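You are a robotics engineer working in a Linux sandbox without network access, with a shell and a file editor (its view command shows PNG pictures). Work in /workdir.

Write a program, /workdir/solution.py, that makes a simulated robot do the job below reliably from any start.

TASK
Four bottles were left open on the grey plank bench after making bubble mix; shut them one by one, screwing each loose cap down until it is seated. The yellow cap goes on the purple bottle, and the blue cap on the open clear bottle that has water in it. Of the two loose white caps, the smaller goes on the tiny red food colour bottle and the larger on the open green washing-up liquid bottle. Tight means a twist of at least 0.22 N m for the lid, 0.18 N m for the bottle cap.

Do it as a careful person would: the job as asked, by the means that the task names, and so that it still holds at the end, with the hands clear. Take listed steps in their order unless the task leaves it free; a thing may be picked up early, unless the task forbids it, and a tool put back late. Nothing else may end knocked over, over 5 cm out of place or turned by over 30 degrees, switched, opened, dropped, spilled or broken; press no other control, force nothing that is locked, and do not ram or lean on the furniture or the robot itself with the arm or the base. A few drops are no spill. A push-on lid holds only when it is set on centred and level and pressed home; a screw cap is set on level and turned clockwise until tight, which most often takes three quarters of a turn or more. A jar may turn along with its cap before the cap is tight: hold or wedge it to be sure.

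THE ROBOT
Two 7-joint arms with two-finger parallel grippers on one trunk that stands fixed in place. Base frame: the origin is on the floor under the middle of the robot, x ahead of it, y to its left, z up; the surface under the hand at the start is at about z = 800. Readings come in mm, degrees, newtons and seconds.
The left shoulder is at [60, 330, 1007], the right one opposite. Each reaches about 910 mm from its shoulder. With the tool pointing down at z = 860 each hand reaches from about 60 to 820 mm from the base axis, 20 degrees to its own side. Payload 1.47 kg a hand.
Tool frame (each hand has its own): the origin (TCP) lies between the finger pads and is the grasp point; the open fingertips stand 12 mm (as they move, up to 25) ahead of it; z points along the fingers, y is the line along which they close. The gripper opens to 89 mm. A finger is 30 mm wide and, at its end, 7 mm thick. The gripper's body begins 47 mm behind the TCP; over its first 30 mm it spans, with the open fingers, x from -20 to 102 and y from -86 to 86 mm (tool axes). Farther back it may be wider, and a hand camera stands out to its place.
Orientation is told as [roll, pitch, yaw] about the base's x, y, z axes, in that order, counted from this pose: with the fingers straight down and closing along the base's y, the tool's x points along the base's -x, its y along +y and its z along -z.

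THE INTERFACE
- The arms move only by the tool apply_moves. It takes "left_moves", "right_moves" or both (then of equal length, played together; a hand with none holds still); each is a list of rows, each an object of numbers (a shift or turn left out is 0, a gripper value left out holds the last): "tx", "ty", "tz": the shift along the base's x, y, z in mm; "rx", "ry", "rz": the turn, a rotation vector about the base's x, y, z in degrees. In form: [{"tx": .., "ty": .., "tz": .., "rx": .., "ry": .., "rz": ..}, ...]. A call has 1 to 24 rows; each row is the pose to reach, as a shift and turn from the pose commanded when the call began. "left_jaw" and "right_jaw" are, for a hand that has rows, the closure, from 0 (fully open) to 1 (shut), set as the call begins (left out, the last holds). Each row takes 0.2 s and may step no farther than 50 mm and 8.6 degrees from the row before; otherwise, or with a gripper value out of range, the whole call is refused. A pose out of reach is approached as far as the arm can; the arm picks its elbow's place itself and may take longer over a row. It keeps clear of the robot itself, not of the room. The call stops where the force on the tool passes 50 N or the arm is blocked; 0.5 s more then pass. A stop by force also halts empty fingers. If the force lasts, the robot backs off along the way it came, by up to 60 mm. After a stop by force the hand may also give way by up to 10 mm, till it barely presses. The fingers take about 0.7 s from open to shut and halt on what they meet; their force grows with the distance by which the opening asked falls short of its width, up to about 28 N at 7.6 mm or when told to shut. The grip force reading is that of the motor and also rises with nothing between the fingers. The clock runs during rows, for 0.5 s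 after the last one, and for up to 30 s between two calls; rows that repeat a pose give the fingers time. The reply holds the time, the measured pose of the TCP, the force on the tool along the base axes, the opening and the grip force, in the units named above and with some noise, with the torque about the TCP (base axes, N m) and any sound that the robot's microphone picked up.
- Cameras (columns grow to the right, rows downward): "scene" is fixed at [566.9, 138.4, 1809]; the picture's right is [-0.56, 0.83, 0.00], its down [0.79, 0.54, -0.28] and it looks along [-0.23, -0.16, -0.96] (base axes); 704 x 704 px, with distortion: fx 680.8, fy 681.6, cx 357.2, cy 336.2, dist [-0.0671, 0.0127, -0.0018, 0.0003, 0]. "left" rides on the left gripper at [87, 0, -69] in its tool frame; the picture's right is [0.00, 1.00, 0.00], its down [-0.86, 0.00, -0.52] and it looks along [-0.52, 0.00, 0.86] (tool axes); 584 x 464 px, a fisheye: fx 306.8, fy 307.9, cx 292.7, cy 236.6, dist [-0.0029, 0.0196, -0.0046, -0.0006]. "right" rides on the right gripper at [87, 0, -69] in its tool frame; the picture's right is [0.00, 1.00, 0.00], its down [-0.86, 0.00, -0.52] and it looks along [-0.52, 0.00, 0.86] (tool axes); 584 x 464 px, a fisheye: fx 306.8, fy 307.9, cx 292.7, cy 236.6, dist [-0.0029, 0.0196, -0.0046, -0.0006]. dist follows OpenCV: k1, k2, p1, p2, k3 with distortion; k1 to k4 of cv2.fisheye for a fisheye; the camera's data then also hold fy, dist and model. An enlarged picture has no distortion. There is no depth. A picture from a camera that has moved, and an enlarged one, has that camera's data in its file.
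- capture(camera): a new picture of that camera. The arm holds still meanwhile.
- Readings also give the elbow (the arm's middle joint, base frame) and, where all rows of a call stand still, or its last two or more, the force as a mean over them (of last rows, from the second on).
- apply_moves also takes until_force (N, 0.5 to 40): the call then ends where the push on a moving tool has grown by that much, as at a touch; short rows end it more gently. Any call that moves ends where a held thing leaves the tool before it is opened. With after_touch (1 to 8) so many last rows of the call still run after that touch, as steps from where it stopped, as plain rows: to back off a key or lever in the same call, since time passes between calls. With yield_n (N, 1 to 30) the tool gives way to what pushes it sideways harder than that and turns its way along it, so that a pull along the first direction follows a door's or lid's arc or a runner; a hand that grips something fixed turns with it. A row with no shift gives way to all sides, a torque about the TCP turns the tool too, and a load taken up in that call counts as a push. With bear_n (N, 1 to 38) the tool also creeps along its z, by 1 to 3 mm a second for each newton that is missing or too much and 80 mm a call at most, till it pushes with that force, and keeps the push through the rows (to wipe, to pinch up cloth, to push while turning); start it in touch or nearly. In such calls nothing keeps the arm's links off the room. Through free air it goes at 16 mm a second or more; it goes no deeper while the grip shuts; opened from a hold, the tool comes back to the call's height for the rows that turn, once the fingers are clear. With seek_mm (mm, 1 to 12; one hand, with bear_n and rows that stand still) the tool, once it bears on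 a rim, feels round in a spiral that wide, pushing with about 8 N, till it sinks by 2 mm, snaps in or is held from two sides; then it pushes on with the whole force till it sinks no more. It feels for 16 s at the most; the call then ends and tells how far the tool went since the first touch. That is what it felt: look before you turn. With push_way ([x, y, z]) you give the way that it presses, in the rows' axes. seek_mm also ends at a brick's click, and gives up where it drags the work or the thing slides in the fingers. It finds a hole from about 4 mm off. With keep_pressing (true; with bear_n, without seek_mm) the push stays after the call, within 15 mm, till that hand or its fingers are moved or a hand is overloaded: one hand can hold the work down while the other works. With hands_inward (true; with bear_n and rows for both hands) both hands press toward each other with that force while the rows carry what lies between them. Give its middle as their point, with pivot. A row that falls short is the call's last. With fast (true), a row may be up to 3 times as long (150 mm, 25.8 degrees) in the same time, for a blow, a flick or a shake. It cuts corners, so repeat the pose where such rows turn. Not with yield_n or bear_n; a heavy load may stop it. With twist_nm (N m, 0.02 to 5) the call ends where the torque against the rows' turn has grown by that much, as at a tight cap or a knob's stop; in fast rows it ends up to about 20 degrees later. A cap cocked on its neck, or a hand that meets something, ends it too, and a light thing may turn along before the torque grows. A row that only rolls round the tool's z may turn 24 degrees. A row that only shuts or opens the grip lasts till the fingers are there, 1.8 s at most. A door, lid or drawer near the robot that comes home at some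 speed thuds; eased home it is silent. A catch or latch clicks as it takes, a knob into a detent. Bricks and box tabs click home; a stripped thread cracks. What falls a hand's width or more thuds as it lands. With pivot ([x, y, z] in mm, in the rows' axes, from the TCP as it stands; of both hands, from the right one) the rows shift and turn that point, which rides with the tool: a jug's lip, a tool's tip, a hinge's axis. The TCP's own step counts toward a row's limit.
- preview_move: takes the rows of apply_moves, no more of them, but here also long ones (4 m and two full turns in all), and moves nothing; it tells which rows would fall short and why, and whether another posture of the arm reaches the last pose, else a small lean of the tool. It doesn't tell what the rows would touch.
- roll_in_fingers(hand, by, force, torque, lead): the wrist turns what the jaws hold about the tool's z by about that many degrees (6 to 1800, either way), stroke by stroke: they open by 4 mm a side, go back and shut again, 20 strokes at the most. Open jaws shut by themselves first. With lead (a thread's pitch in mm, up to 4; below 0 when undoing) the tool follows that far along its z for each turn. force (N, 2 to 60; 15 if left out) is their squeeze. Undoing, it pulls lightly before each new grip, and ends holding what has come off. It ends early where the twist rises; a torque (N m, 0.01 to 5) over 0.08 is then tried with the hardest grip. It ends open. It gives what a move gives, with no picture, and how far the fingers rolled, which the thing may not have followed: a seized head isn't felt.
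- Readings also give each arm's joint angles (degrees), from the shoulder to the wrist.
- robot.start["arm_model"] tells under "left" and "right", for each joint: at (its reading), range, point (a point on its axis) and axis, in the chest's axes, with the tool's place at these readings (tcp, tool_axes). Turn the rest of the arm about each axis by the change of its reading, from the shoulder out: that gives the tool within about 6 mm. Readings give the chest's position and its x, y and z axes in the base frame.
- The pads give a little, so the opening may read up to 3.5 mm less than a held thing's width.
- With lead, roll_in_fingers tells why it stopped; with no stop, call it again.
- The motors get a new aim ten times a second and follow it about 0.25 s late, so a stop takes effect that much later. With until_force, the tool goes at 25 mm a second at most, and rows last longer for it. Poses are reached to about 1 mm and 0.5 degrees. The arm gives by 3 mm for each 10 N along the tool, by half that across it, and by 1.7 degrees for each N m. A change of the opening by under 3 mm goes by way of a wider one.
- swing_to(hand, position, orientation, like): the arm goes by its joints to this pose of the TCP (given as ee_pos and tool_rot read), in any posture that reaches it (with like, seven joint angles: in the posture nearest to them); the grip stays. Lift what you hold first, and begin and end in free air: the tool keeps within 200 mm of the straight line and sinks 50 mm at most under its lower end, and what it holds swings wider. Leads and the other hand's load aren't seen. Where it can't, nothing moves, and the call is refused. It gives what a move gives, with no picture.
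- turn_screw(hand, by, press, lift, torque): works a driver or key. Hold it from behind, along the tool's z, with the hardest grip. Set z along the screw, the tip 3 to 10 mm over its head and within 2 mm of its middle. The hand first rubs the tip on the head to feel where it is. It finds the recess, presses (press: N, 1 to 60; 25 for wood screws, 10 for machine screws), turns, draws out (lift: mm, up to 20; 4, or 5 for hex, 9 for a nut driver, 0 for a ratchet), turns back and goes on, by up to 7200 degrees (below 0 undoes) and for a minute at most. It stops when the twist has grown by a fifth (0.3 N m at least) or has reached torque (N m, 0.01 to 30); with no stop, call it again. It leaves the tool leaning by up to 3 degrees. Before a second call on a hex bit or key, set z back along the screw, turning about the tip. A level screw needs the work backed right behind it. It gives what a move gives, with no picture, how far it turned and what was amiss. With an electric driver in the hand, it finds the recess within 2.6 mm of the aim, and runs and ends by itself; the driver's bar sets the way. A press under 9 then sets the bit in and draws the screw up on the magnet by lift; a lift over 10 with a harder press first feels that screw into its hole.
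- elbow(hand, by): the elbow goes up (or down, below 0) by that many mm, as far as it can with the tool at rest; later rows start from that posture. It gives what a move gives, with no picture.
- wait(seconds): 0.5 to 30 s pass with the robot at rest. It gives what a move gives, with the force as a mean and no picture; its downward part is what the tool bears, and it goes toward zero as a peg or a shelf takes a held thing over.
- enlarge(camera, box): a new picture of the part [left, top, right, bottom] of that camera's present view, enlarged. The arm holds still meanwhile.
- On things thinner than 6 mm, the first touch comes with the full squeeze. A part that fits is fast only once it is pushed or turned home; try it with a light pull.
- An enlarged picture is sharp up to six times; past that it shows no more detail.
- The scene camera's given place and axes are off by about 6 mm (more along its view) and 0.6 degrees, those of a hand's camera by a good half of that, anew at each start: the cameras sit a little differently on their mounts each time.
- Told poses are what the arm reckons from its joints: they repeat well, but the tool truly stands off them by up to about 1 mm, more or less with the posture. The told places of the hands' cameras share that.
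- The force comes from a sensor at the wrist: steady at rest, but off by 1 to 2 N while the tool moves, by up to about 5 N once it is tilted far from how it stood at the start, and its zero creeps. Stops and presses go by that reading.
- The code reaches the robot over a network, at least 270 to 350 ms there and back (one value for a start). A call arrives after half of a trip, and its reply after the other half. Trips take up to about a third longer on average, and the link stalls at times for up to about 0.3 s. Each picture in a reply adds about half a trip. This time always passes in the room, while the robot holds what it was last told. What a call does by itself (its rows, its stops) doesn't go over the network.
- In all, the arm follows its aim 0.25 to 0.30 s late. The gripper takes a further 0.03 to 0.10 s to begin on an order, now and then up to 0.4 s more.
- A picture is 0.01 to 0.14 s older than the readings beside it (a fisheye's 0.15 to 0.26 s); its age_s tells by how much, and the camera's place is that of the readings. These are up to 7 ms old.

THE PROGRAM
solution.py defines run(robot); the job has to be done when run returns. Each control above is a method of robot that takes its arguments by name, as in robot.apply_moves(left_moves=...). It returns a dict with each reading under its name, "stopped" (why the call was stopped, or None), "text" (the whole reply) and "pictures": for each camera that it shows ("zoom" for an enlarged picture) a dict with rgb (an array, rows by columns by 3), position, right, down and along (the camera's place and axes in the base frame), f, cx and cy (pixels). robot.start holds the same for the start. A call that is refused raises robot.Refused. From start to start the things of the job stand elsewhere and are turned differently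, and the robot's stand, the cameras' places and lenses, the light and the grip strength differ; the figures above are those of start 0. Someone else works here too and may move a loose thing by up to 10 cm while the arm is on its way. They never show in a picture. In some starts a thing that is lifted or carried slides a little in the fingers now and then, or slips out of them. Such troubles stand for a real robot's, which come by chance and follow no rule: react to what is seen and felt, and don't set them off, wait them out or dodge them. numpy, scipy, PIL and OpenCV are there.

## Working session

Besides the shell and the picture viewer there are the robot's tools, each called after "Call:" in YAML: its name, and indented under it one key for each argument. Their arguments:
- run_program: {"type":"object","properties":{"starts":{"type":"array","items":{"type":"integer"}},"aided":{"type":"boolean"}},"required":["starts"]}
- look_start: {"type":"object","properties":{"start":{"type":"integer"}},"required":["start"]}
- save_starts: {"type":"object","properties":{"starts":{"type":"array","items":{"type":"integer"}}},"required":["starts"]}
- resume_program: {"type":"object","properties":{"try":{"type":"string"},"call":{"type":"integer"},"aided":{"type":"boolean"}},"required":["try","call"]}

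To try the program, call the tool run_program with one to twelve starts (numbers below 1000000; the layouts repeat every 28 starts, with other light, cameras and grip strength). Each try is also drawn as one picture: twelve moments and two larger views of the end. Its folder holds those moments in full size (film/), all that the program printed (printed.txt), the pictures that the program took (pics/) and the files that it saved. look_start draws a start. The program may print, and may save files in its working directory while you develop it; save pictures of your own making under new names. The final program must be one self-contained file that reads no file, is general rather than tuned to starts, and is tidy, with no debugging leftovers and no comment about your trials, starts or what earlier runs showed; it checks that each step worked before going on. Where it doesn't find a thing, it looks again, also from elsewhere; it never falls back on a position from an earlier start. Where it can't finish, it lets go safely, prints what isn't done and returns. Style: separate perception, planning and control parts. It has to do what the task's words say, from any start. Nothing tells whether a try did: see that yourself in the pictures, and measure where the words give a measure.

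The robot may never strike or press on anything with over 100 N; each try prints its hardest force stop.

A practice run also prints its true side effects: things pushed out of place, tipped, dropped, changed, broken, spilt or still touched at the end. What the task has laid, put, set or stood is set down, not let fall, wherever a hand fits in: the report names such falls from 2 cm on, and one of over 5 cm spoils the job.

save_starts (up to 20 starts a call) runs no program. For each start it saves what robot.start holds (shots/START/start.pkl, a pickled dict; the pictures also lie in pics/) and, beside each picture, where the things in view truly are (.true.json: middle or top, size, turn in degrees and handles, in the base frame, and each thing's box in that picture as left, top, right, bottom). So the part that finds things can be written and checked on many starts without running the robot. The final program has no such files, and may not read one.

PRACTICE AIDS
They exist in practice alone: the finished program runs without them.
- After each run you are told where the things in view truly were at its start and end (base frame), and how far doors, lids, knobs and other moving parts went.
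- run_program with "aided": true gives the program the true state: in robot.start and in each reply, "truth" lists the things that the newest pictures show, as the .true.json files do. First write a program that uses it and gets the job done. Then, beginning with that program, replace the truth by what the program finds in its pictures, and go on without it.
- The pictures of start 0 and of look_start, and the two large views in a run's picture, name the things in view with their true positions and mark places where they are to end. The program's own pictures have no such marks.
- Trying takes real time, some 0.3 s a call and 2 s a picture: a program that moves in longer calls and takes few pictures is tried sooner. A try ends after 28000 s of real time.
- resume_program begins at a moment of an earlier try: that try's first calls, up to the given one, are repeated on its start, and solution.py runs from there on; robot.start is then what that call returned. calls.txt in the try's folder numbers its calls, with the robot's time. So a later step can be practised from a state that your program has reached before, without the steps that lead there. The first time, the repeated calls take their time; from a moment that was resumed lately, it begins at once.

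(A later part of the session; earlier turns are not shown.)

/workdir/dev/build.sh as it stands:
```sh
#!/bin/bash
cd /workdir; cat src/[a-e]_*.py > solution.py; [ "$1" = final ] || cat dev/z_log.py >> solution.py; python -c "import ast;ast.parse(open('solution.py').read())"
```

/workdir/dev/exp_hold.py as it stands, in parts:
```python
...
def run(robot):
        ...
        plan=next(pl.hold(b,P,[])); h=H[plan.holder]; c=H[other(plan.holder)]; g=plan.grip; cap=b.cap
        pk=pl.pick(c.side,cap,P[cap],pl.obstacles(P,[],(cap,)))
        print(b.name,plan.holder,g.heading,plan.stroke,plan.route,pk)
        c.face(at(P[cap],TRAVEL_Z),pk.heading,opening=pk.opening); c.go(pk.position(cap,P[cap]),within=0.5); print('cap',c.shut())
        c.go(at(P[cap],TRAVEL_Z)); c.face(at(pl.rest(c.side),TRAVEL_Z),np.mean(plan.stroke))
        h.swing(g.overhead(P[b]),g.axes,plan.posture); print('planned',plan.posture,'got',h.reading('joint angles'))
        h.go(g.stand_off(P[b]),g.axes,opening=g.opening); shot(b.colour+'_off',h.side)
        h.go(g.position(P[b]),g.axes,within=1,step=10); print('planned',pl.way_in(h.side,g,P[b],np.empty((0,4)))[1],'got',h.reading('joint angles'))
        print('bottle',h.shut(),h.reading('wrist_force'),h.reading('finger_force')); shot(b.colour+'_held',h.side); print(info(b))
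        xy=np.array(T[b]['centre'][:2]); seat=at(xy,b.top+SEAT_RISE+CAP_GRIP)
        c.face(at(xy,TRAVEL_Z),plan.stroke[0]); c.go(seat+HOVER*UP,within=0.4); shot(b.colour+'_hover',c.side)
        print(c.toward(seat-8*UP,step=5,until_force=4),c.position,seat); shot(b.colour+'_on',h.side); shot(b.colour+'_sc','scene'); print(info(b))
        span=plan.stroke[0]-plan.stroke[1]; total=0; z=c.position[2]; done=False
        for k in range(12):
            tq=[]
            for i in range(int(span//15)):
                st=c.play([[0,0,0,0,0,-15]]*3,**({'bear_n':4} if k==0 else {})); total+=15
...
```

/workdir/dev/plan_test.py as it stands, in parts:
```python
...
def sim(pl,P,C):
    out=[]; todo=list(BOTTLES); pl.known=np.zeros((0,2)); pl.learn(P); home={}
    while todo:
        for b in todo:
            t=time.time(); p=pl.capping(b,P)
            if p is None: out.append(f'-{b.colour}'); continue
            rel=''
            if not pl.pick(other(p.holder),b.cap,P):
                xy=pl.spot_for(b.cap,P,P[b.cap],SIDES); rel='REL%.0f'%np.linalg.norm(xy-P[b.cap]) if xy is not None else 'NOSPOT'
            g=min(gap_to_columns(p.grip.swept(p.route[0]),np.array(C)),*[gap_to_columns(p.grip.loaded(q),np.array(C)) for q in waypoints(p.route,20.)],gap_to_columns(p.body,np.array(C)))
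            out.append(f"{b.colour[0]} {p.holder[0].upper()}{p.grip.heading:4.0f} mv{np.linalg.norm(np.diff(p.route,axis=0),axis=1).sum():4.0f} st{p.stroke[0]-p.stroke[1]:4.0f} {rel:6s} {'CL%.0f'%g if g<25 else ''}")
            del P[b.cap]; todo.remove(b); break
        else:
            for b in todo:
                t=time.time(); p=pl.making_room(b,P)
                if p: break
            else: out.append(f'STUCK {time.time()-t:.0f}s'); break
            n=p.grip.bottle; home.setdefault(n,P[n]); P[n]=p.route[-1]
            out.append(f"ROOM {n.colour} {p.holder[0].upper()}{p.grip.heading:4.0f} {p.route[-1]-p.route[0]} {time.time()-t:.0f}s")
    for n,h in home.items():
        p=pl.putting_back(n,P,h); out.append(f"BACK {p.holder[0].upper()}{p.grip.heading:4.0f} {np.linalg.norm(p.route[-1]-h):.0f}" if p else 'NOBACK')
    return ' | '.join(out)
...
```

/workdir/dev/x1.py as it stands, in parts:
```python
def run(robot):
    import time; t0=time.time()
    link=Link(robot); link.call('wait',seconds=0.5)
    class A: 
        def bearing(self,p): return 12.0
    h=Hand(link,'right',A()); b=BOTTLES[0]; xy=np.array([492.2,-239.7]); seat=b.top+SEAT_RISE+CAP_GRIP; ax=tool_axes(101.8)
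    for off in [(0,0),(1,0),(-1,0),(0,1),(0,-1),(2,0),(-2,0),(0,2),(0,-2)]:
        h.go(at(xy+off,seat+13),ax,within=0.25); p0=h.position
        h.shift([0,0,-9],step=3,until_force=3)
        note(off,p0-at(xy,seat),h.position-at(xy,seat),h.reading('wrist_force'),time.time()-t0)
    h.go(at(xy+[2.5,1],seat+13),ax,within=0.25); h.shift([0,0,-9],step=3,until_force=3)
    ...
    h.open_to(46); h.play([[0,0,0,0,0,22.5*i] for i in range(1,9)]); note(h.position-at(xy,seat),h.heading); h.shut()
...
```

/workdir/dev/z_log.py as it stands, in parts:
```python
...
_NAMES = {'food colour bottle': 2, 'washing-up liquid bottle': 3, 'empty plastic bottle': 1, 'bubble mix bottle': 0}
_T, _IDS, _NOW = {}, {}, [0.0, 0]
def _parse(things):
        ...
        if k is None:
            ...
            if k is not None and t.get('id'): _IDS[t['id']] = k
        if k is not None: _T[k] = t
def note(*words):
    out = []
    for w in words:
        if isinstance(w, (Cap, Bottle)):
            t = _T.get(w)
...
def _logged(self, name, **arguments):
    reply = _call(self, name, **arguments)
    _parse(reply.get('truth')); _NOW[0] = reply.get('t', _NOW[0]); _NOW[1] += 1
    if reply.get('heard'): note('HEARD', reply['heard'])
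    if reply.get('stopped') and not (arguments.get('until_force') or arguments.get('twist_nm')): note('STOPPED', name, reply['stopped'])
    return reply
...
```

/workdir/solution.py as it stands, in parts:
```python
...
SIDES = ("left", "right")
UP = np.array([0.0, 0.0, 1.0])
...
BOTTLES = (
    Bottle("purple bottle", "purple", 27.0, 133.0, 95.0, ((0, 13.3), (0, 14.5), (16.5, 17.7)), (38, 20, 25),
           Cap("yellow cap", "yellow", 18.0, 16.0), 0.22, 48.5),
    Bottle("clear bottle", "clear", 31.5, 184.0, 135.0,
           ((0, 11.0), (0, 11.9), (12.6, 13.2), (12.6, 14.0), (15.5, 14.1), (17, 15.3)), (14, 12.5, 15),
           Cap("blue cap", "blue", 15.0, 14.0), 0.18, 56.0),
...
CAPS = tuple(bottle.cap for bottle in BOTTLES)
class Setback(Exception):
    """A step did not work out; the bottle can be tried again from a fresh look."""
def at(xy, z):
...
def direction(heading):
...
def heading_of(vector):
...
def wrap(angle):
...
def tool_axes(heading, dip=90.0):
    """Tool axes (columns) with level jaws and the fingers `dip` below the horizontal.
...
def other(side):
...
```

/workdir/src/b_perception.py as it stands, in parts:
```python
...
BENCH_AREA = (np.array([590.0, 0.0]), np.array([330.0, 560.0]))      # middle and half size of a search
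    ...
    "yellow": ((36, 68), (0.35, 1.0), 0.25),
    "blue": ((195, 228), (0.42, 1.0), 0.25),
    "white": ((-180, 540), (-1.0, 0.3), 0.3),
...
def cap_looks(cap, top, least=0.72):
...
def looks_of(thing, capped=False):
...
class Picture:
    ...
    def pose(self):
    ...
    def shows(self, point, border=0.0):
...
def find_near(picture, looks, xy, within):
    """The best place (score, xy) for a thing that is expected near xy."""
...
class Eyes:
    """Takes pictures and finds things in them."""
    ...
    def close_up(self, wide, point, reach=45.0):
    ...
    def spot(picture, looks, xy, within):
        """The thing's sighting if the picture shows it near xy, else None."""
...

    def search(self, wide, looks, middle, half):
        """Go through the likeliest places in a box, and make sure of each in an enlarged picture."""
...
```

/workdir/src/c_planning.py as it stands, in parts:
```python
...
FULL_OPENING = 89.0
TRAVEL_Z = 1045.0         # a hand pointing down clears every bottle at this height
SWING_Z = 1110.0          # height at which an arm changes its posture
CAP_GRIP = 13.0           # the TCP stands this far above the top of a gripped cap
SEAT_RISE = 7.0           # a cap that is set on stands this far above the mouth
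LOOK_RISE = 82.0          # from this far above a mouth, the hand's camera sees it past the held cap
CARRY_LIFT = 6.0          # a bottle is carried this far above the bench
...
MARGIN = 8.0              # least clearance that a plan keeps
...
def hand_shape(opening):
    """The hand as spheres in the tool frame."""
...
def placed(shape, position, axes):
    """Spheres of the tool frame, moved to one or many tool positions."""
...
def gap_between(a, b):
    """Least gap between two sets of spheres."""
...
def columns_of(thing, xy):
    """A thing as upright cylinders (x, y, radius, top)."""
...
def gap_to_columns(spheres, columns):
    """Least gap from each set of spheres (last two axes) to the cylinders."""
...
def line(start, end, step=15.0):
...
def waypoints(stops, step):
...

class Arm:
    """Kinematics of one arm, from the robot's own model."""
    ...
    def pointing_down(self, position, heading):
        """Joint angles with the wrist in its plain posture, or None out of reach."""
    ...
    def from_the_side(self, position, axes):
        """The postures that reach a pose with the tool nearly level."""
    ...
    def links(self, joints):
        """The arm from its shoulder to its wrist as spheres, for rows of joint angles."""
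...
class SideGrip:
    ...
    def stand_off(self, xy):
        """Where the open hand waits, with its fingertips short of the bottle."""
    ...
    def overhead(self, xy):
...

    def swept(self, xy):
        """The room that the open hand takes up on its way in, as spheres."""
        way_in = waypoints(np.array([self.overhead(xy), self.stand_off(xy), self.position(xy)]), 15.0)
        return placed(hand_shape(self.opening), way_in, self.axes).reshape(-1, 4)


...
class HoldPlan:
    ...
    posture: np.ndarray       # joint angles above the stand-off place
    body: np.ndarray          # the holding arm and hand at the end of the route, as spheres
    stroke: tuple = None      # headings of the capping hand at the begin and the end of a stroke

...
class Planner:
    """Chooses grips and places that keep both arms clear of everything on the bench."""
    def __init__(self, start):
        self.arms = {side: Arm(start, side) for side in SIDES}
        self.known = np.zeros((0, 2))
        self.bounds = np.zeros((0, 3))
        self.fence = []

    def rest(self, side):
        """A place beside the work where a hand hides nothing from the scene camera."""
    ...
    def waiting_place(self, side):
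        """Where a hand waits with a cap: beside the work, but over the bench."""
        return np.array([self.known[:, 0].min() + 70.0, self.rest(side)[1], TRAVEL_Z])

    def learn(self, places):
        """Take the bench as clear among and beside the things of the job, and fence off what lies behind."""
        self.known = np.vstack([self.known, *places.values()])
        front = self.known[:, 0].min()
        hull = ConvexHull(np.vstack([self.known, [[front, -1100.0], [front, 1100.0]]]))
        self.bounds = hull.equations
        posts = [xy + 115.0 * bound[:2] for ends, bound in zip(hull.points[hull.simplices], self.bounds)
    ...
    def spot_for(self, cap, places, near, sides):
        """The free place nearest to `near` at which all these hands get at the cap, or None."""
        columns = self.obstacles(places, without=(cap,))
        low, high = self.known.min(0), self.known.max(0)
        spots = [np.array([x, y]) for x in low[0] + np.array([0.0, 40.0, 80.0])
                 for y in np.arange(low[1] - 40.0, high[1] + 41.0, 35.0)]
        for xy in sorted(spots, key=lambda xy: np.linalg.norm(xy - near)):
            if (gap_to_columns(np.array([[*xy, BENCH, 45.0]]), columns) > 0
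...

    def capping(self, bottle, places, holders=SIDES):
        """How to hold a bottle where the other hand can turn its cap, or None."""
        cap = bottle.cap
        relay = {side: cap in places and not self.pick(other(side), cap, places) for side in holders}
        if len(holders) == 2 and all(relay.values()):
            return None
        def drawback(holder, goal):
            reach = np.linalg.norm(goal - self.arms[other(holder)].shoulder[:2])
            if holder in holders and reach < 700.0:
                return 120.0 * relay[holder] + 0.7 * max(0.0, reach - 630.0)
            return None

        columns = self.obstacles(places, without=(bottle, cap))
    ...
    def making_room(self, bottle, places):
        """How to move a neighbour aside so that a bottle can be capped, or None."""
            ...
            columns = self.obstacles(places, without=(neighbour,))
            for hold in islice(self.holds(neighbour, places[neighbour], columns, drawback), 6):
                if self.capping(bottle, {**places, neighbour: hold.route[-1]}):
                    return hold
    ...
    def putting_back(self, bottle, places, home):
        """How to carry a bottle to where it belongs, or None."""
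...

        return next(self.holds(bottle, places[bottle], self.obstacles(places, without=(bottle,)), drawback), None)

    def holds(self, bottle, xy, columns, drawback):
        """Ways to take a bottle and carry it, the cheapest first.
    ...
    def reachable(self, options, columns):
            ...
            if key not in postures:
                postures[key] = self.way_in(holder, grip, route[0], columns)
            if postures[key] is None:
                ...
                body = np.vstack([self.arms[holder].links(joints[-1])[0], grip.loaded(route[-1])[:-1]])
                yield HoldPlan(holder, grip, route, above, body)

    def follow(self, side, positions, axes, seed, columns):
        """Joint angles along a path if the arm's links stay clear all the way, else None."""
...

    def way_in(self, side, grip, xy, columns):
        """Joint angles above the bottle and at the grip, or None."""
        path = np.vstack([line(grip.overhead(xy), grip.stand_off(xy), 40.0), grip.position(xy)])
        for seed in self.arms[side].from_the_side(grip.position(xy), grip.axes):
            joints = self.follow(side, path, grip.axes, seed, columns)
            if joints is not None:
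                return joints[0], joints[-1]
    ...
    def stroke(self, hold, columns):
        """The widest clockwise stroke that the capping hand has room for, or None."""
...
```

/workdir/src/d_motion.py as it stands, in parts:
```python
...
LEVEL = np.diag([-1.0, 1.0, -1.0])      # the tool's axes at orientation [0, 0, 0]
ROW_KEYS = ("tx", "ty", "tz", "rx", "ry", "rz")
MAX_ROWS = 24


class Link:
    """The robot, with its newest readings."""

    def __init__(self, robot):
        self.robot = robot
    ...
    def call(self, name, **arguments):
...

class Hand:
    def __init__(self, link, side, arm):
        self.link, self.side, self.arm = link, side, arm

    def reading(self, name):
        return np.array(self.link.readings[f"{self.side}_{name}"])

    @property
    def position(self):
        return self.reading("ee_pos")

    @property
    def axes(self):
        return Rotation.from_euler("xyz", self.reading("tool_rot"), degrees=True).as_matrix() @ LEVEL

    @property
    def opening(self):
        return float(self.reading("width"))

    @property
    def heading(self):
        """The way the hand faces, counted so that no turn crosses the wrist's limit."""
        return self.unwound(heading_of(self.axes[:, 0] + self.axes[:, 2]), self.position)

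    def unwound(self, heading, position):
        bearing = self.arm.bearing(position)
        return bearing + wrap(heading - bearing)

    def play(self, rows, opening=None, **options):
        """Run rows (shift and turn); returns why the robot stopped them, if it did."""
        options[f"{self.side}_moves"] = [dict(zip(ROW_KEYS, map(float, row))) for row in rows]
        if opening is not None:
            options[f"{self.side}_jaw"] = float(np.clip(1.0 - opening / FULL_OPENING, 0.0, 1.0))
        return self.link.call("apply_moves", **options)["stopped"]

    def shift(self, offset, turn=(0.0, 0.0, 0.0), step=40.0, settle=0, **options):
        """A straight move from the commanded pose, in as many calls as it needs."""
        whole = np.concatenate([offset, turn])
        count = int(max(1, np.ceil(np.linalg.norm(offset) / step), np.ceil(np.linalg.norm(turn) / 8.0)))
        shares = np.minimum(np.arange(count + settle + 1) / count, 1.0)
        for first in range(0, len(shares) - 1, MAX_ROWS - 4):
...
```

```bash
cd /workdir && python - <<'EOF'
s=open('src/c_planning.py').read()
s=s.replace('''        front = self.known[:, 0].min()
        hull = ConvexHull(np.vstack([self.known, [[front, -1100.0], [front, 1100.0]]]))
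''','''        self.front = self.front or float(np.median(np.sort(self.known[:, 0])[:len(CAPS)]))
        behind = self.known[self.known[:, 0] > self.front]
        hull = ConvexHull(np.vstack([behind, [[self.front, -1100.0], [self.front, 1100.0]]]))
''')
s=s.replace("        self.bounds = np.zeros((0, 3))\n","        self.front = None\n        self.bounds = np.zeros((0, 3))\n")
s=s.replace("np.array([self.known[:, 0].min() + 70.0, self.rest","np.array([self.front + 70.0, self.rest")
s=s.replace('''        low, high = self.known.min(0), self.known.max(0)
        spots = [np.array([x, y]) for x in low[0] + np.array([0.0, 40.0, 80.0])
                 for y in np.arange(low[1] - 40.0, high[1] + 41.0, 35.0)]
''','''        spots = [np.array([self.front + back, y]) for back in (0.0, 40.0, 80.0)
                 for y in np.arange(self.known[:, 1].min() - 40.0, self.known[:, 1].max() + 41.0, 35.0)]
''')
s=s.replace('''            for hold in islice(self.holds(neighbour, places[neighbour], columns, drawback), 6):
''','''            for hold in islice(self.moves(neighbour, places[neighbour], columns, drawback), 6):
''')
s=s.replace("return next(self.holds(bottle, places[bottle], self","return next(self.moves(bottle, places[bottle], self")
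s=s.replace('''    def holds(self, bottle, xy, columns, drawback):''','''    def moves(self, bottle, xy, columns, drawback):
        """Those holds after which the hand can let go at the end of the route."""
        for hold in self.holds(bottle, xy, columns, drawback):
            grip, goal = hold.grip, hold.route[-1]
            if (gap_to_columns(grip.swept(goal), columns) > MARGIN + 4.0
                    and self.follow(hold.holder, grip.way_in(goal, 40.0), grip.axes, hold.joints, columns) is not None):
                yield hold

    def holds(self, bottle, xy, columns, drawback):''')
s=s.replace('''    def swept(self, xy):
        """The room that the open hand takes up on its way in, as spheres."""
        way_in = waypoints(np.array([self.overhead(xy), self.stand_off(xy), self.position(xy)]), 15.0)
        return placed(hand_shape(self.opening), way_in, self.axes).reshape(-1, 4)
''','''    def way_in(self, xy, step):
        return waypoints([self.overhead(xy), self.stand_off(xy), self.position(xy)], step)

    def swept(self, xy):
        """The room that the open hand takes up on its way in, as spheres."""
        return placed(hand_shape(self.opening), self.way_in(xy, 15.0), self.axes).reshape(-1, 4)
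''')
s=s.replace('''        path = np.vstack([line(grip.overhead(xy), grip.stand_off(xy), 40.0), grip.position(xy)])
        for seed in self.arms[side].from_the_side(grip.position(xy), grip.axes):
            joints = self.follow(side, path, grip.axes, seed, columns)
''','''        for seed in self.arms[side].from_the_side(grip.position(xy), grip.axes):
            joints = self.follow(side, grip.way_in(xy, 40.0), grip.axes, seed, columns)
''')
s=s.replace("def way_in(self, side, grip, xy, columns):","def postures(self, side, grip, xy, columns):").replace("postures[key] = self.way_in(","postures[key] = self.postures(")
s=s.replace('''    body: np.ndarray          # the holding arm and hand at the end of the route, as spheres
''','''    joints: np.ndarray        # joint angles at the end of the route
    body: np.ndarray          # the holding arm and hand there, as spheres
''').replace("HoldPlan(holder, grip, route, above, body)","HoldPlan(holder, grip, route, above, joints[-1], body)")
s=s.replace('''    def capping(self, bottle, places, holders=SIDES):''','''    def capping(self, bottle, places):''').replace("for side in holders}\n        if len(holders) == 2 and all(","for side in SIDES}\n        if all(")
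s=s.replace('''            if holder in holders and reach < 700.0:
                return 120.0 * relay[holder] + 0.7 * max(0.0, reach - 630.0)
            return None
''','''            return 120.0 * relay[holder] + 0.7 * max(0.0, reach - 630.0) if reach < 700.0 else None
''')
s=s.replace('''class Arm:''','''def in_sight(eye, point, radius, spheres, columns):
    """Whether nothing stands between a camera and a round face."""
    path = line(point, eye, 12.0)
    cone = np.column_stack([path, np.linspace(radius, 0.0, len(path))])[1:-4]
    return gap_between(cone, spheres) > 0 and gap_to_columns(cone, columns) > 0


class Arm:''')
open('src/c_planning.py','w').write(s)

s=open('src/d_motion.py').read()
a=s.index("class Hand:")
s=s[:a]+'''class Hand:
    """One hand.  Moves are reckoned from the commanded pose, which is steadier than the measured one."""

    def __init__(self, link, side, arm):
        self.link, self.side, self.arm = link, side, arm
        self.take_stock()

    def take_stock(self):
        self.aim, self.aim_axes, self.arrivals = self.position, self.axes, 1

    def reading(self, name):
        return np.array(self.link.readings[f"{self.side}_{name}"])

    @property
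    def position(self):
        return self.reading("ee_pos")

    @property
    def axes(self):
        return Rotation.from_euler("xyz", self.reading("tool_rot"), degrees=True).as_matrix() @ LEVEL

    @property
    def opening(self):
        return float(self.reading("width"))

    @property
    def torque(self):
        return self.reading("ft_torque")

    @property
    def heading(self):
        """The way the hand faces, counted so that no turn crosses the wrist's limit."""
        return self.unwound(heading_of(self.aim_axes[:, 0] + self.aim_axes[:, 2]), self.aim)

    @property
    def body(self):
        """The arm and the hand as spheres."""
        hand = placed(hand_shape(self.opening), self.position, self.axes)
        return np.vstack([self.arm.links(self.reading("joint angles"))[0], hand])

    def unwound(self, heading, position):
        bearing = self.arm.bearing(position)
        return bearing + wrap(heading - bearing)

    def play(self, rows, opening=None, **options):
        """Run rows (shift and turn); returns why the robot stopped them, if it did."""
        rows = np.array(rows, float)
        options[f"{self.side}_moves"] = [dict(zip(ROW_KEYS, row)) for row in rows.tolist()]
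        if opening is not None:
            options[f"{self.side}_jaw"] = float(np.clip(1.0 - opening / FULL_OPENING, 0.0, 1.0))
        stopped = self.link.call("apply_moves", **options)["stopped"]
        self.aim = self.aim + rows[-1, :3]
        self.aim_axes = Rotation.from_rotvec(rows[-1, 3:], degrees=True).as_matrix() @ self.aim_axes
        if stopped or "bear_n" in options:
            self.take_stock()
        return stopped

    def shift(self, offset, turn=(0.0, 0.0, 0.0), step=45.0, settle=1, **options):
        """A straight move, in as many calls as it needs; returns why the robot stopped, if it did."""
        whole = np.concatenate([offset, turn])
        turn_step = 20.0 if options.get("fast") else 8.0
        count = int(max(1, np.ceil(np.linalg.norm(offset) / step), np.ceil(np.linalg.norm(turn) / turn_step)))
        shares = np.minimum(np.arange(count + settle + 1) / count, 1.0)
        for first in range(0, len(shares) - 1, MAX_ROWS - 2):
            part = shares[first + 1:first + MAX_ROWS - 1] - shares[first]
            stopped = self.play(part[:, None] * whole, **options)
            if stopped:
                return stopped
        return None

    def go(self, position, axes=None, **options):
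        """Move straight through free air and check the arrival."""
        for attempt in range(3):
            turn = Rotation.from_matrix((self.aim_axes if axes is None else axes) @ self.aim_axes.T)
            stopped = self.shift(position - self.aim, turn.as_rotvec(degrees=True), **options)
            if stopped:
                raise Setback(f"the {self.side} hand was stopped: {stopped}")
            turn = Rotation.from_matrix(self.aim_axes @ self.axes.T)
            if np.linalg.norm(position - self.position) < 3.0 and turn.magnitude() < np.radians(1.5):
                self.arrivals = min(self.arrivals + 1, 5)
                self.aim = self.aim + (self.position - self.aim) / self.arrivals
                return
            note("off", position - self.position, round(np.degrees(turn.magnitude()), 1))
            if attempt:
                self.take_stock()
        raise Setback(f"the {self.side} hand does not get to {np.round(position)}")

    def face(self, position, heading, **options):
        """Go to a pose with the fingers pointing down, turning the way that the wrist allows."""
        turn = self.unwound(heading, position) - self.heading
        if abs(turn) > 170.0:
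            share = 1.0 - 90.0 / abs(turn)
            stopped = self.shift(share * (position - self.aim), share * turn * UP, settle=0, fast=True, **options)
            if stopped:
                raise Setback(f"the {self.side} hand was stopped: {stopped}")
        self.go(position, tool_axes(heading), fast=abs(turn) > 30.0, **options)

    def rise(self, z):
        if self.aim[2] < z - 1.0:
            self.go(at(self.aim, z))

    def touch_down(self, position, force):
        """Lower the hand toward a place; returns whether it met something on the way."""
        return bool(self.shift(position - self.aim, step=5.0, settle=0, until_force=force))

    def swing(self, position, axes, posture):
        """Change the arm's posture, high above the bench."""
        orientation = Rotation.from_matrix(axes @ LEVEL.T).as_euler("xyz", degrees=True)
        reply = self.link.call("swing_to", hand=self.side, position=position.tolist(),
                               orientation=orientation.tolist(), like=posture.tolist())
        self.take_stock()
        if reply["stopped"] or np.linalg.norm(position - self.position) > 15.0:
            raise Setback(f"the {self.side} arm did not swing to {np.round(position)}")

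    def open_to(self, opening):
        self.play([np.zeros(6)], opening)
        return self.opening
'''
s=s.replace('''MAX_ROWS = 24

''','''MAX_ROWS = 24


def note(*words):
    pass

''')
open('src/d_motion.py','w').write(s)
EOF
cat > src/e_job.py <<'EOF'

# ======================================================================================
# Control: keeping track of the things
# ======================================================================================


class Lookout:
    """Knows where the things stand, and takes the looks that keep this up to date."""

    def __init__(self, link, planner, hands):
        self.eyes, self.planner, self.hands = Eyes(link), planner, hands
        self.places = {}          # the bottles, and the caps that lie on the bench
        self.capped = set()       # the bottles that have their cap on, tight or not

    def looks(self, thing):
        return looks_of(thing, thing in self.capped)

    def wanted(self):
        return BOTTLES + tuple(bottle.cap for bottle in BOTTLES if bottle not in self.capped)

    def visible(self, picture, thing):
        """Whether a picture should show the thing if it stands where it did."""
        looks, eye = self.looks(thing), picture.pose[0]
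        point = at(self.places[thing], looks.top)
        if not picture.shows(point, 25.0) or np.linalg.norm((point - eye)[:2]) > 1.3 * (eye - point)[2]:
            return False
        arms = np.vstack([hand.body for hand in self.hands.values()])
        others = [c for t, xy in self.places.items() if t != thing for c in columns_of(t, xy)]
        return in_sight(eye, point, looks.circles[0][1], arms, np.array(others))

    def survey(self):
        """Find everything, and learn how the cameras sit by seeing the same things with each of them."""
        wide, groups = self.eyes.picture("scene"), {}
        for thing in self.wanted():
            sighting = self.eyes.search(wide, self.looks(thing), *BENCH_AREA)
            if sighting:
                groups[thing], self.places[thing] = [sighting], sighting.xy
        note("survey", [(t.name[:3], round(g[0].score, 2)) for t, g in groups.items()])
        marks = [thing for thing in groups if thing.colour != "clear"]
        for hand in self.hands.values() if marks else ():
            shoulder = hand.arm.shoulder[:2]
            out = np.mean(sorted((self.places[t] - shoulder for t in marks), key=np.linalg.norm)[:4], 0)
            xy = shoulder + out * np.clip(np.linalg.norm(out), 420.0, 600.0) / np.linalg.norm(out)
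            for twist in (-110.0, 0.0, 110.0):
                hand.face(at(xy, 1020.0), hand.arm.bearing(xy) + twist)
                picture = self.eyes.picture(hand.side)
                for thing in marks:
                    if self.visible(picture, thing):
                        sighting = self.eyes.spot(picture, self.looks(thing), self.places[thing], 30.0)
                        groups[thing] += [sighting] if sighting else []
            hand.face(self.planner.rest(hand.side), 0.0)
        self.eyes.rig.learn(groups.values())
        for thing, group in groups.items():
            self.places[thing] = group[0].xy
            note(thing.name, len(group), self.places[thing], np.std([s.xy for s in group], 0), thing)
        note(self.eyes.rig.mounts)

    def check(self, *cameras):
        """Look whether the things still stand where they did; returns those that do not."""
        gone, unchecked = [], list(self.places)
        for camera in cameras:
            wide = self.eyes.picture(camera) if unchecked else None
            for thing in [thing for thing in unchecked if self.visible(wide, thing)]:
                unchecked.remove(thing)
                if not self.eyes.confirms(wide, self.looks(thing), self.places[thing]):
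                    gone.append(thing)
                    note("gone", camera, thing.name, self.places[thing], thing)
        return gone

    def make_sure(self, *cameras):
        gone = self.check(*cameras)
        if gone:
            last = self.places.pop(gone[0])
            raise Setback(f"the {gone[0].name} is no longer at {np.round(last)}")

    def sight(self, hand, thing, within):
        """Measure a thing's place closely with a hand's camera."""
        xy, looks = self.places[thing], self.looks(thing)
        close = self.eyes.close_up(self.eyes.picture(hand.side), at(xy, looks.top))
        sighting = self.eyes.spot(close, looks, xy, within)
        note("sight", thing.name, sighting and (sighting.xy, round(sighting.score, 2)), xy, thing)
        if not sighting:
            del self.places[thing]
            raise Setback(f"the {hand.side} camera does not show the {thing.name} where it was")
        return sighting

    def update(self):
        """With both arms at rest: find again whatever is missing or was moved."""
        for thing in self.check("scene"):
            del self.places[thing]
        if not self.search("scene", *BENCH_AREA):
            for hand, xy in self.viewpoints():
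                hand.face(at(xy, SWING_Z), hand.arm.bearing(xy))
                done = self.search(hand.side, xy, np.array([190.0, 230.0]))
                hand.face(self.planner.rest(hand.side), 0.0)
                if done:
                    break
        if self.places:
            self.planner.learn(self.places)

    def viewpoints(self):
        for out in (400.0, 600.0):
            for hand in self.hands.values():
                for bearing in (-30.0, 10.0):
                    yield hand, (hand.arm.shoulder + out * direction(bearing * np.sign(hand.arm.shoulder[1])))[:2]

    def search(self, camera, middle, half):
        """Look for the missing things in a box; returns whether none is missing any more."""
        missing = [thing for thing in self.wanted() if thing not in self.places]
        wide = self.eyes.picture(camera) if missing else None
        for thing in missing:
            sighting = self.eyes.search(wide, self.looks(thing), middle, half)
            note("search", camera, thing.name, sighting and (sighting.xy, round(sighting.score, 2)), thing)
            if sighting:
                self.places[thing] = sighting.xy
        return all(thing in self.places for thing in missing)

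    def cap_offset(self, hand, cap):
        """How far the middle of a held cap lies from the tool's axis."""
        position = hand.position
        looks = cap_looks(cap, position[2] - CAP_GRIP, 0.3)
        close = self.eyes.close_up(self.eyes.picture(hand.side), at(position, looks.top), 35.0)
        score, xy = find_near(close, looks, position[:2], 8.0)
        note("held", round(score, 2), (at(xy, 0) - at(position, 0)) @ hand.axes, position, hand.opening, cap)
        return xy - position[:2]


# ======================================================================================
# Control: the job
# ======================================================================================

PITCH = 3.0               # lead of the threads
TWIST_MARGIN = 0.08       # twist beyond the least that counts as tight, N m
PATIENCE = 6              # setbacks after which a bottle is given up


class Job:
    def __init__(self, robot):
        self.link = Link(robot)
        self.planner = Planner(robot.start)
        self.hands = {side: Hand(self.link, side, self.planner.arms[side]) for side in SIDES}
        self.lookout = Lookout(self.link, self.planner, self.hands)
        self.places = self.lookout.places
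        self.tight = set()
        self.homes = {}           # where the bottles that were moved aside belong
        self.turned = dict.fromkeys(BOTTLES, 0.0)
        self.carried = None       # the cap that is in a hand

    def park(self, hand):
        place = self.planner.rest(hand.side)
        if hand.axes[2, 2] < -0.99 and hand.aim[2] < SWING_Z + 10.0:
            hand.rise(TRAVEL_Z)
            hand.face(place, 0.0)
        else:
            hand.swing(place, tool_axes(0.0), hand.arm.pointing_down(place, 0.0))

    # ---- caps --------------------------------------------------------------------------

    @contextmanager
    def carrying(self, hand, cap):
        """Fetch a cap, if it lies on the bench; afterwards it is put down if it is still in the hand."""
        xy = self.places.get(cap)
        try:
            if xy is not None:
                self.pick_up(hand, cap)
            yield
        finally:
            hand.rise(TRAVEL_Z)
            if self.carried and abs(hand.opening - 2 * cap.radius) < 5.0:
                hand.face(self.planner.waiting_place(hand.side), 0.0)
                self.lookout.update(without=cap)
                self.put_down(hand, cap, self.planner.spot_for(cap, self.places, xy, [hand.side]))
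            self.carried = None
            self.park(hand)

    def pick_up(self, hand, cap):
        pick, xy = self.planner.pick(hand.side, cap, self.places), self.places[cap]
        hand.face(at(xy, TRAVEL_Z), pick.heading, opening=pick.opening)
        self.lookout.make_sure("scene", hand.side)
        hand.go(at(xy, cap.top + 42.0))
        xy = self.lookout.sight(hand, cap, 8.0).xy
        hand.go(at(xy, cap.top + CAP_GRIP), step=15.0)
        del self.places[cap]
        if abs(hand.open_to(0.0) - 2 * cap.radius) > 3.5:
            hand.open_to(pick.opening)
            raise Setback(f"the fingers missed the {cap.name}")
        self.carried = cap
        note("picked", hand.position, hand.opening, cap)
        hand.rise(TRAVEL_Z)
        note("lifted", hand.position, hand.opening, cap)

    def put_down(self, hand, cap, xy):
        pick = self.planner.pick(hand.side, cap, {**self.places, cap: xy})
        hand.face(at(xy, TRAVEL_Z), pick.heading)
        hand.go(at(xy, cap.top + CAP_GRIP + 16.0))
        hand.touch_down(at(xy, cap.top + CAP_GRIP - 4.0), 3.0)
        hand.open_to(pick.opening)
        self.carried, self.places[cap] = None, xy
        note("put down", hand.position, cap)
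        hand.rise(TRAVEL_Z)

    # ---- bottles -----------------------------------------------------------------------

    @contextmanager
    def holding(self, plan):
        """Take hold of a bottle from the side; afterwards let go of it and withdraw."""
        hand, grip, bottle = self.hands[plan.holder], plan.grip, plan.grip.bottle
        xy, inside = self.places[bottle], False
        try:
            hand.swing(grip.overhead(xy), grip.axes, plan.posture)
            self.lookout.make_sure("scene", hand.side)
            low = grip.stand_off(xy)
            hand.go(at(low, max(low[2], bottle.top - 10.0)), grip.axes, opening=grip.opening)
            xy = self.places[bottle] = self.lookout.sight(hand, bottle, 8.0).xy
            hand.go(grip.stand_off(xy))
            self.lookout.make_sure("scene")
            inside = True
            hand.go(grip.position(xy), step=12.0)
            self.squeeze(hand, bottle)
            yield hand
        finally:
            if inside:
                xy = (hand.aim + grip.depth * grip.axes[:, 2])[:2]
                if hand.aim[2] > grip.position(xy)[2] + 2.0:
                    hand.go(grip.position(xy), step=3.0)
                hand.open_to(grip.opening)
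                hand.go(grip.stand_off(xy), step=15.0)
                self.places[bottle] = xy
            hand.rise(SWING_Z)
            self.park(hand)

    def squeeze(self, hand, bottle):
        width = hand.open_to(bottle.squeeze)
        note("holding", width, hand.reading("finger_force"), hand.reading("wrist_force"), bottle)
        if abs(width - (2 * bottle.radius - 2.0)) > 3.5:
            raise Setback(f"the fingers do not feel the {bottle.name}")

    def carry(self, hand, grip, route):
        """Carry a held bottle just above the bench, stand it down and let it settle."""
        if len(route) < 2:
            return
        shift = self.places[grip.bottle] - route[0]
        for xy in [route[0] + shift, *route[1:]]:
            hand.go(grip.position(xy) + CARRY_LIFT * UP, step=14.0, settle=0)
            note("carry", hand.position, hand.opening, grip.bottle)
        hand.go(grip.position(route[-1]), step=3.0)
        self.places[grip.bottle] = route[-1]
        hand.open_to(2 * grip.bottle.radius + 8.0)

    def move_bottle(self, plan):
        with self.holding(plan) as hand:
            self.carry(hand, plan.grip, plan.route)

    # ---- screwing ----------------------------------------------------------------------

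    def set_on(self, hand, bottle, stroke):
        """Bring the held cap over the mouth and lower it until it is round the neck."""
        xy, cap, sightings = self.places[bottle], bottle.cap, []
        hand.face(at(xy, max(TRAVEL_Z, bottle.top + LOOK_RISE)), stroke[1])
        for heading in stroke[::-1]:
            hand.face(at(xy, bottle.top + LOOK_RISE), heading)
            sightings.append(self.lookout.sight(hand, bottle, 12.0))
        self.lookout.eyes.rig.learn([sightings])
        note("neck", [s.xy for s in sightings])
        xy = self.places[bottle] = sightings[-1].xy
        goal = xy - self.lookout.cap_offset(hand, cap)
        rim = bottle.top + cap.height + CAP_GRIP
        hand.go(at(goal, rim + 6.0))
        for _ in range(10):
            free, before = hand.torque, hand.position
            hand.touch_down(at(goal, bottle.top + CAP_GRIP), 3.0)
            note("contact", before[:2] - goal, hand.position - at(goal, bottle.top), hand.reading("wrist_force"), cap, bottle)
            if hand.position[2] < rim - 3.0:
                self.carried = None
                self.lookout.capped.add(bottle)
                return
            hand.shift(-2.0 * UP)
            lever = np.cross(UP, hand.torque - free)[:2]
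            note("rim", 100 * lever, hand.reading("wrist_force"))
            goal = goal + 1.2 * lever / max(np.linalg.norm(lever), 1e-6)
            hand.shift(5.0 * UP, settle=0)
            hand.go(at(goal, hand.aim[2]))
        raise Setback(f"the {cap.name} does not go over the neck")

    def regrip(self, hand, bottle, heading, z):
        """Take the cap anew; returns what the wrist reads with no twist on it."""
        hand.open_to(2 * bottle.cap.radius + 10.0)
        hand.face(at(self.places[bottle], z), heading)
        zero = hand.torque[2]
        if abs(hand.open_to(0.0) - 2 * bottle.cap.radius) > 3.5:
            raise Setback(f"the fingers do not feel the {bottle.cap.name} on its bottle")
        return zero

    def tighten(self, hand, bottle, stroke, zero):
        """Turn the cap stroke by stroke, and in small steps once it resists, until it is tight."""
        goal, twist, strained = bottle.tight + TWIST_MARGIN, 0.0, 0.0
        resists = False
        while twist < goal:
            if self.turned[bottle] > 1100.0 or strained > 60.0:
                raise Setback(f"the {bottle.cap.name} does not get tight")
            before = hand.heading
            room = before - stroke[1]
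            if room < 6.0:
                zero = self.regrip(hand, bottle, stroke[0], hand.position[2])
                twist = 0.0
                note("regrip", hand.opening, hand.reading("wrist_force"), zero)
                continue
            if resists:
                step = float(np.clip((goal - twist) / 0.04, 2.0, 6.0))
                hand.shift(np.zeros(3), -step * UP)
                strained += step
            elif self.turned[bottle] == 0.0:
                resists = hand.shift(np.zeros(3), -min(room, 170.0) * UP, settle=0, twist_nm=0.08, bear_n=4.0)
            else:
                room = min(room, 170.0)
                resists = hand.shift(-PITCH * room / 360.0 * UP, -room * UP, settle=0, twist_nm=0.08)
            self.turned[bottle] += before - hand.heading
            twist = hand.torque[2] - zero
            resists = resists or twist > 0.06
            note("turn", round(self.turned[bottle]), round(twist, 2), bool(resists), round(hand.position[2] - bottle.top, 1), hand.reading("wrist_force"), round(self.hands[other(hand.side)].torque[2], 2), bottle.cap, bottle)
        self.tight.add(bottle)

    def screw_on(self, hand, bottle, stroke):
        try:
            if self.carried:
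                zero = hand.torque[2]
                self.set_on(hand, bottle, stroke)
            else:
                hand.face(at(self.places[bottle], max(TRAVEL_Z, bottle.top + LOOK_RISE)), stroke[0])
                self.places[bottle] = self.lookout.sight(hand, bottle, 12.0).xy
                zero = self.regrip(hand, bottle, stroke[0], bottle.top + SEAT_RISE + CAP_GRIP)
            self.tighten(hand, bottle, stroke, zero)
        finally:
            if not self.carried:
                hand.open_to(2 * bottle.cap.radius + 14.0)
            hand.rise(bottle.top + 50.0)
            if bottle in self.tight:
                sighting = self.lookout.sight(hand, bottle, 8.0)
                note("seated", at(sighting.xy - self.places[bottle], 0) @ hand.axes)
            hand.rise(TRAVEL_Z)
            hand.face(self.planner.waiting_place(hand.side), 0.0)

    # ---- the order of the work ---------------------------------------------------------

    def advance(self, bottle):
        """Shut a bottle, or take a step that makes this possible."""
        cap = bottle.cap
        self.lookout.update()
        for thing in (bottle, cap):
            if thing in self.lookout.wanted() and thing not in self.places:
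                raise Setback(f"the {thing.name} is not found")
        plan = self.planner.capping(bottle, self.places)
        if plan is None:
            plan = self.planner.making_room(bottle, self.places)
            if plan is None:
                raise Setback(f"there is no room to work on the {bottle.name}")
            note("PLAN room", plan.grip.bottle.name, plan.holder, plan.grip.heading, np.array(plan.route).ravel())
            self.homes.setdefault(plan.grip.bottle, plan.route[0])
            return self.move_bottle(plan)
        note("PLAN", bottle.name, plan.holder, plan.grip.heading, np.array(plan.route).ravel(), np.array(plan.stroke))
        capper = self.hands[other(plan.holder)]
        if cap in self.places and not self.planner.pick(capper.side, cap, self.places):
            xy = self.planner.spot_for(cap, self.places, self.places[cap], SIDES)
            if xy is None:
                raise Setback(f"there is no place to hand the {cap.name} over")
            with self.carrying(self.hands[plan.holder], cap):
                return self.put_down(self.hands[plan.holder], cap, xy)
        self.homes.setdefault(bottle, plan.route[0]) if len(plan.route) > 1 else None
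        with self.carrying(capper, cap):
            capper.face(self.planner.waiting_place(capper.side), 0.0)
            with self.holding(plan) as holder:
                if len(plan.route) > 1:
                    self.carry(holder, plan.grip, plan.route)
                    self.squeeze(holder, bottle)
                self.screw_on(capper, bottle, plan.stroke)
                self.carry(holder, plan.grip, plan.route[::-1])

    def put_back(self):
        for _ in range(2 * len(BOTTLES)):
            self.lookout.update()
            strays = [bottle for bottle, home in self.homes.items()
                      if bottle in self.places and np.linalg.norm(self.places[bottle] - home) > 35.0]
            plans = (self.planner.putting_back(bottle, self.places, self.homes[bottle]) for bottle in strays)
            plan = next(filter(None, plans), None)
            if plan is None:
                return
            note("PLAN back", plan.grip.bottle.name, plan.holder, plan.grip.heading, np.array(plan.route).ravel())
            try:
                self.move_bottle(plan)
            except Setback as setback:
                print(f"Setback: {setback}.")

    def work(self):
        for hand in self.hands.values():
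            self.park(hand)
        self.lookout.survey()
        setbacks = dict.fromkeys(BOTTLES, 0)
        for _ in range(40):
            left = [bottle for bottle in BOTTLES if bottle not in self.tight and setbacks[bottle] < PATIENCE]
            if not left:
                break
            bottle = min(left, key=lambda bottle: setbacks[bottle] // 3)
            try:
                self.advance(bottle)
            except Setback as setback:
                print(f"Setback: {setback}.")
                note("state", bottle, bottle.cap)
                setbacks[bottle] += 1
                if sum(setbacks.values()) > 5:
                    return
        self.put_back()


def run(robot):
    job = Job(robot)
    job.work()
    print("tight:", [b.name for b in job.tight])
EOF
python - <<'EOF'
s=open('/workdir/src/e_job.py').read()
s=s.replace('''    def wanted(self):
        return BOTTLES + tuple(bottle.cap for bottle in BOTTLES if bottle not in self.capped)
''','''    def wanted(self):
        """The things that should be on the bench."""
        return BOTTLES + tuple(b.cap for b in BOTTLES if b not in self.capped and b.cap != self.carried)
''').replace('''have their cap on, tight or not
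''','''have their cap on, tight or not
        self.carried = None       # the cap that is in a hand
''',1).replace("self.lookout.update(without=cap)","self.lookout.update()")
a=s.index("class Job:")
s=s[:a]+s[a:].replace("        self.carried = None       # the cap that is in a hand\n","").replace("self.carried","self.lookout.carried")
open('/workdir/src/e_job.py','w').write(s)
s=open('/workdir/src/b_perception.py').read()
s=s.replace('''    def search(self, wide, looks, middle, half):''','''    def confirms(self, wide, looks, xy):
        """Whether a thing is still at its place; an enlarged picture settles a doubt."""
        if find_near(wide, looks, xy, 4.0)[0] > 0.75 * looks.least:
            return True
        return find_near(self.close_up(wide, at(xy, looks.top)), looks, xy, 5.0)[0] > 0.6 * looks.least

    def search(self, wide, looks, middle, half):''')
s=s.replace('''    "blue": ((195, 228), (0.42, 1.0), 0.25),''','''    "blue": ((182, 228), (0.3, 1.0), 0.3),''')
open('/workdir/src/b_perception.py','w').write(s)
s=open('/workdir/dev/z_log.py').read()
s=s.replace("        if k is not None: _T[k] = t\n","""        if k is not None:
            if k in _T and _H and np.linalg.norm(np.subtract(t['centre'], _T[k]['centre'])) > 12 and min(np.linalg.norm(np.subtract(t['centre'], h)) for h in _H) > 60:
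                note('JUMP', k.name, _T[k]['centre'], t['centre'], t.get('tilt'), 'hands', _H)
            _T[k] = t
""").replace("_T, _IDS, _NOW = {}, {}, [0.0, 0]","_T, _IDS, _NOW, _H = {}, {}, [0.0, 0], []")
s=s.replace("    _parse(reply.get('truth')); _NOW[0] = reply.get('t', _NOW[0]); _NOW[1] += 1\n","    if 't' in reply: _H[:] = [reply['left_ee_pos'], reply['right_ee_pos']]\n    _NOW[0] = reply.get('t', _NOW[0]); _NOW[1] += 1; _parse(reply.get('truth'))\n")
s=s.replace("if reply.get('stopped') and not (arguments.get('until_force') or arguments.get('twist_nm')):","if reply.get('stopped') and not ((arguments.get('until_force') or arguments.get('twist_nm')) and 'left the' not in reply['stopped']):")
open('/workdir/dev/z_log.py','w').write(s)
EOF
sed -i 's/pl.known=np.zeros((0,2)); /pl.known=np.zeros((0,2)); pl.front=None; /' dev/plan_test.py
dev/build.sh; python -m pyflakes solution.py 2>&1 | head; cat dev/t9.py; OMP_NUM_THREADS=1 python dev/plan_test.py '[1,9,14,23,25]' | tr -s ' '
```

```text
python3.13: No module named pyflakes
exec(open('/workdir/dev/load.py').read())
out={k:[] for k in KEY}
t0=time.time()
for st in range(int(sys.argv[1]),int(sys.argv[2])):
    P=places_of(st); pic=Picture('scene',start(st)['pictures']['scene'],zero())
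    for k,th in KEY.items():
        pk=peaks(pic,looks_of(th),*BENCH_AREA,1.0,3)
        good=[p for p in pk if np.linalg.norm(p[1]-P[th])<35]; bad=[p for p in pk if np.linalg.norm(p[1]-P[th])>=35]+[(0,0)]
        g=good[0][0] if good else 0; out[k].append((g,bad[0][0],np.linalg.norm(good[0][1]-P[th]) if good else 0))
        if g<bad[0][0]+0.25: print(st,k,round(g,2),'false',round(bad[0][0],2),bad[0][1],'true',P[th])
print(time.time()-t0)
for k,v in out.items(): print(k,np.percentile(v,[0,5,50,95,100],axis=0).T.tolist().__repr__() and np.percentile(v,[0,5,50,95,100],axis=0).T.ravel())
1 p L -30 mv 0 st 180 | -clear | r R 30 mv 0 st 90 | -clear | g R 12 mv 0 st 180 | -clear | ROOM green L 18 [ -96. -110.] 2s | c L -72 mv 56 st 180 | BACK L 18 0
9 p L -30 mv 0 st 180 | c L -6 mv 0 st 180 | -red | g R 66 mv 0 st 180 | -red | ROOM green L -96 [-64. 107.] 4s | r R 66 mv 0 st 100 | BACK R 84 0
14 p L -30 mv 0 st 180 | c L -18 mv 0 st 180 | r R 54 mv 0 st 80 | -green | ROOM red R 12 [-70. 87.] 5s | g R 12 mv 35 st 180 | BACK L 12 0
23 p L -30 mv 0 st 180 | -clear | r R 24 mv 0 st 90 | -clear | g R -12 mv 25 st 180 | -clear | ROOM green L -12 [-168. -67.] 3s | c L -48 mv 25 st 180 | BACK L -12 0
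25 -purple | c R -24 mv 0 st 180 | -purple | r R -6 mv 56 st 90 | -purple | g R 24 mv 0 st 180 | -purple | ROOM clear R 60 [ -66. -164.] 4s | p L -60 mv 0 st 180 | BACK R 60 0
```

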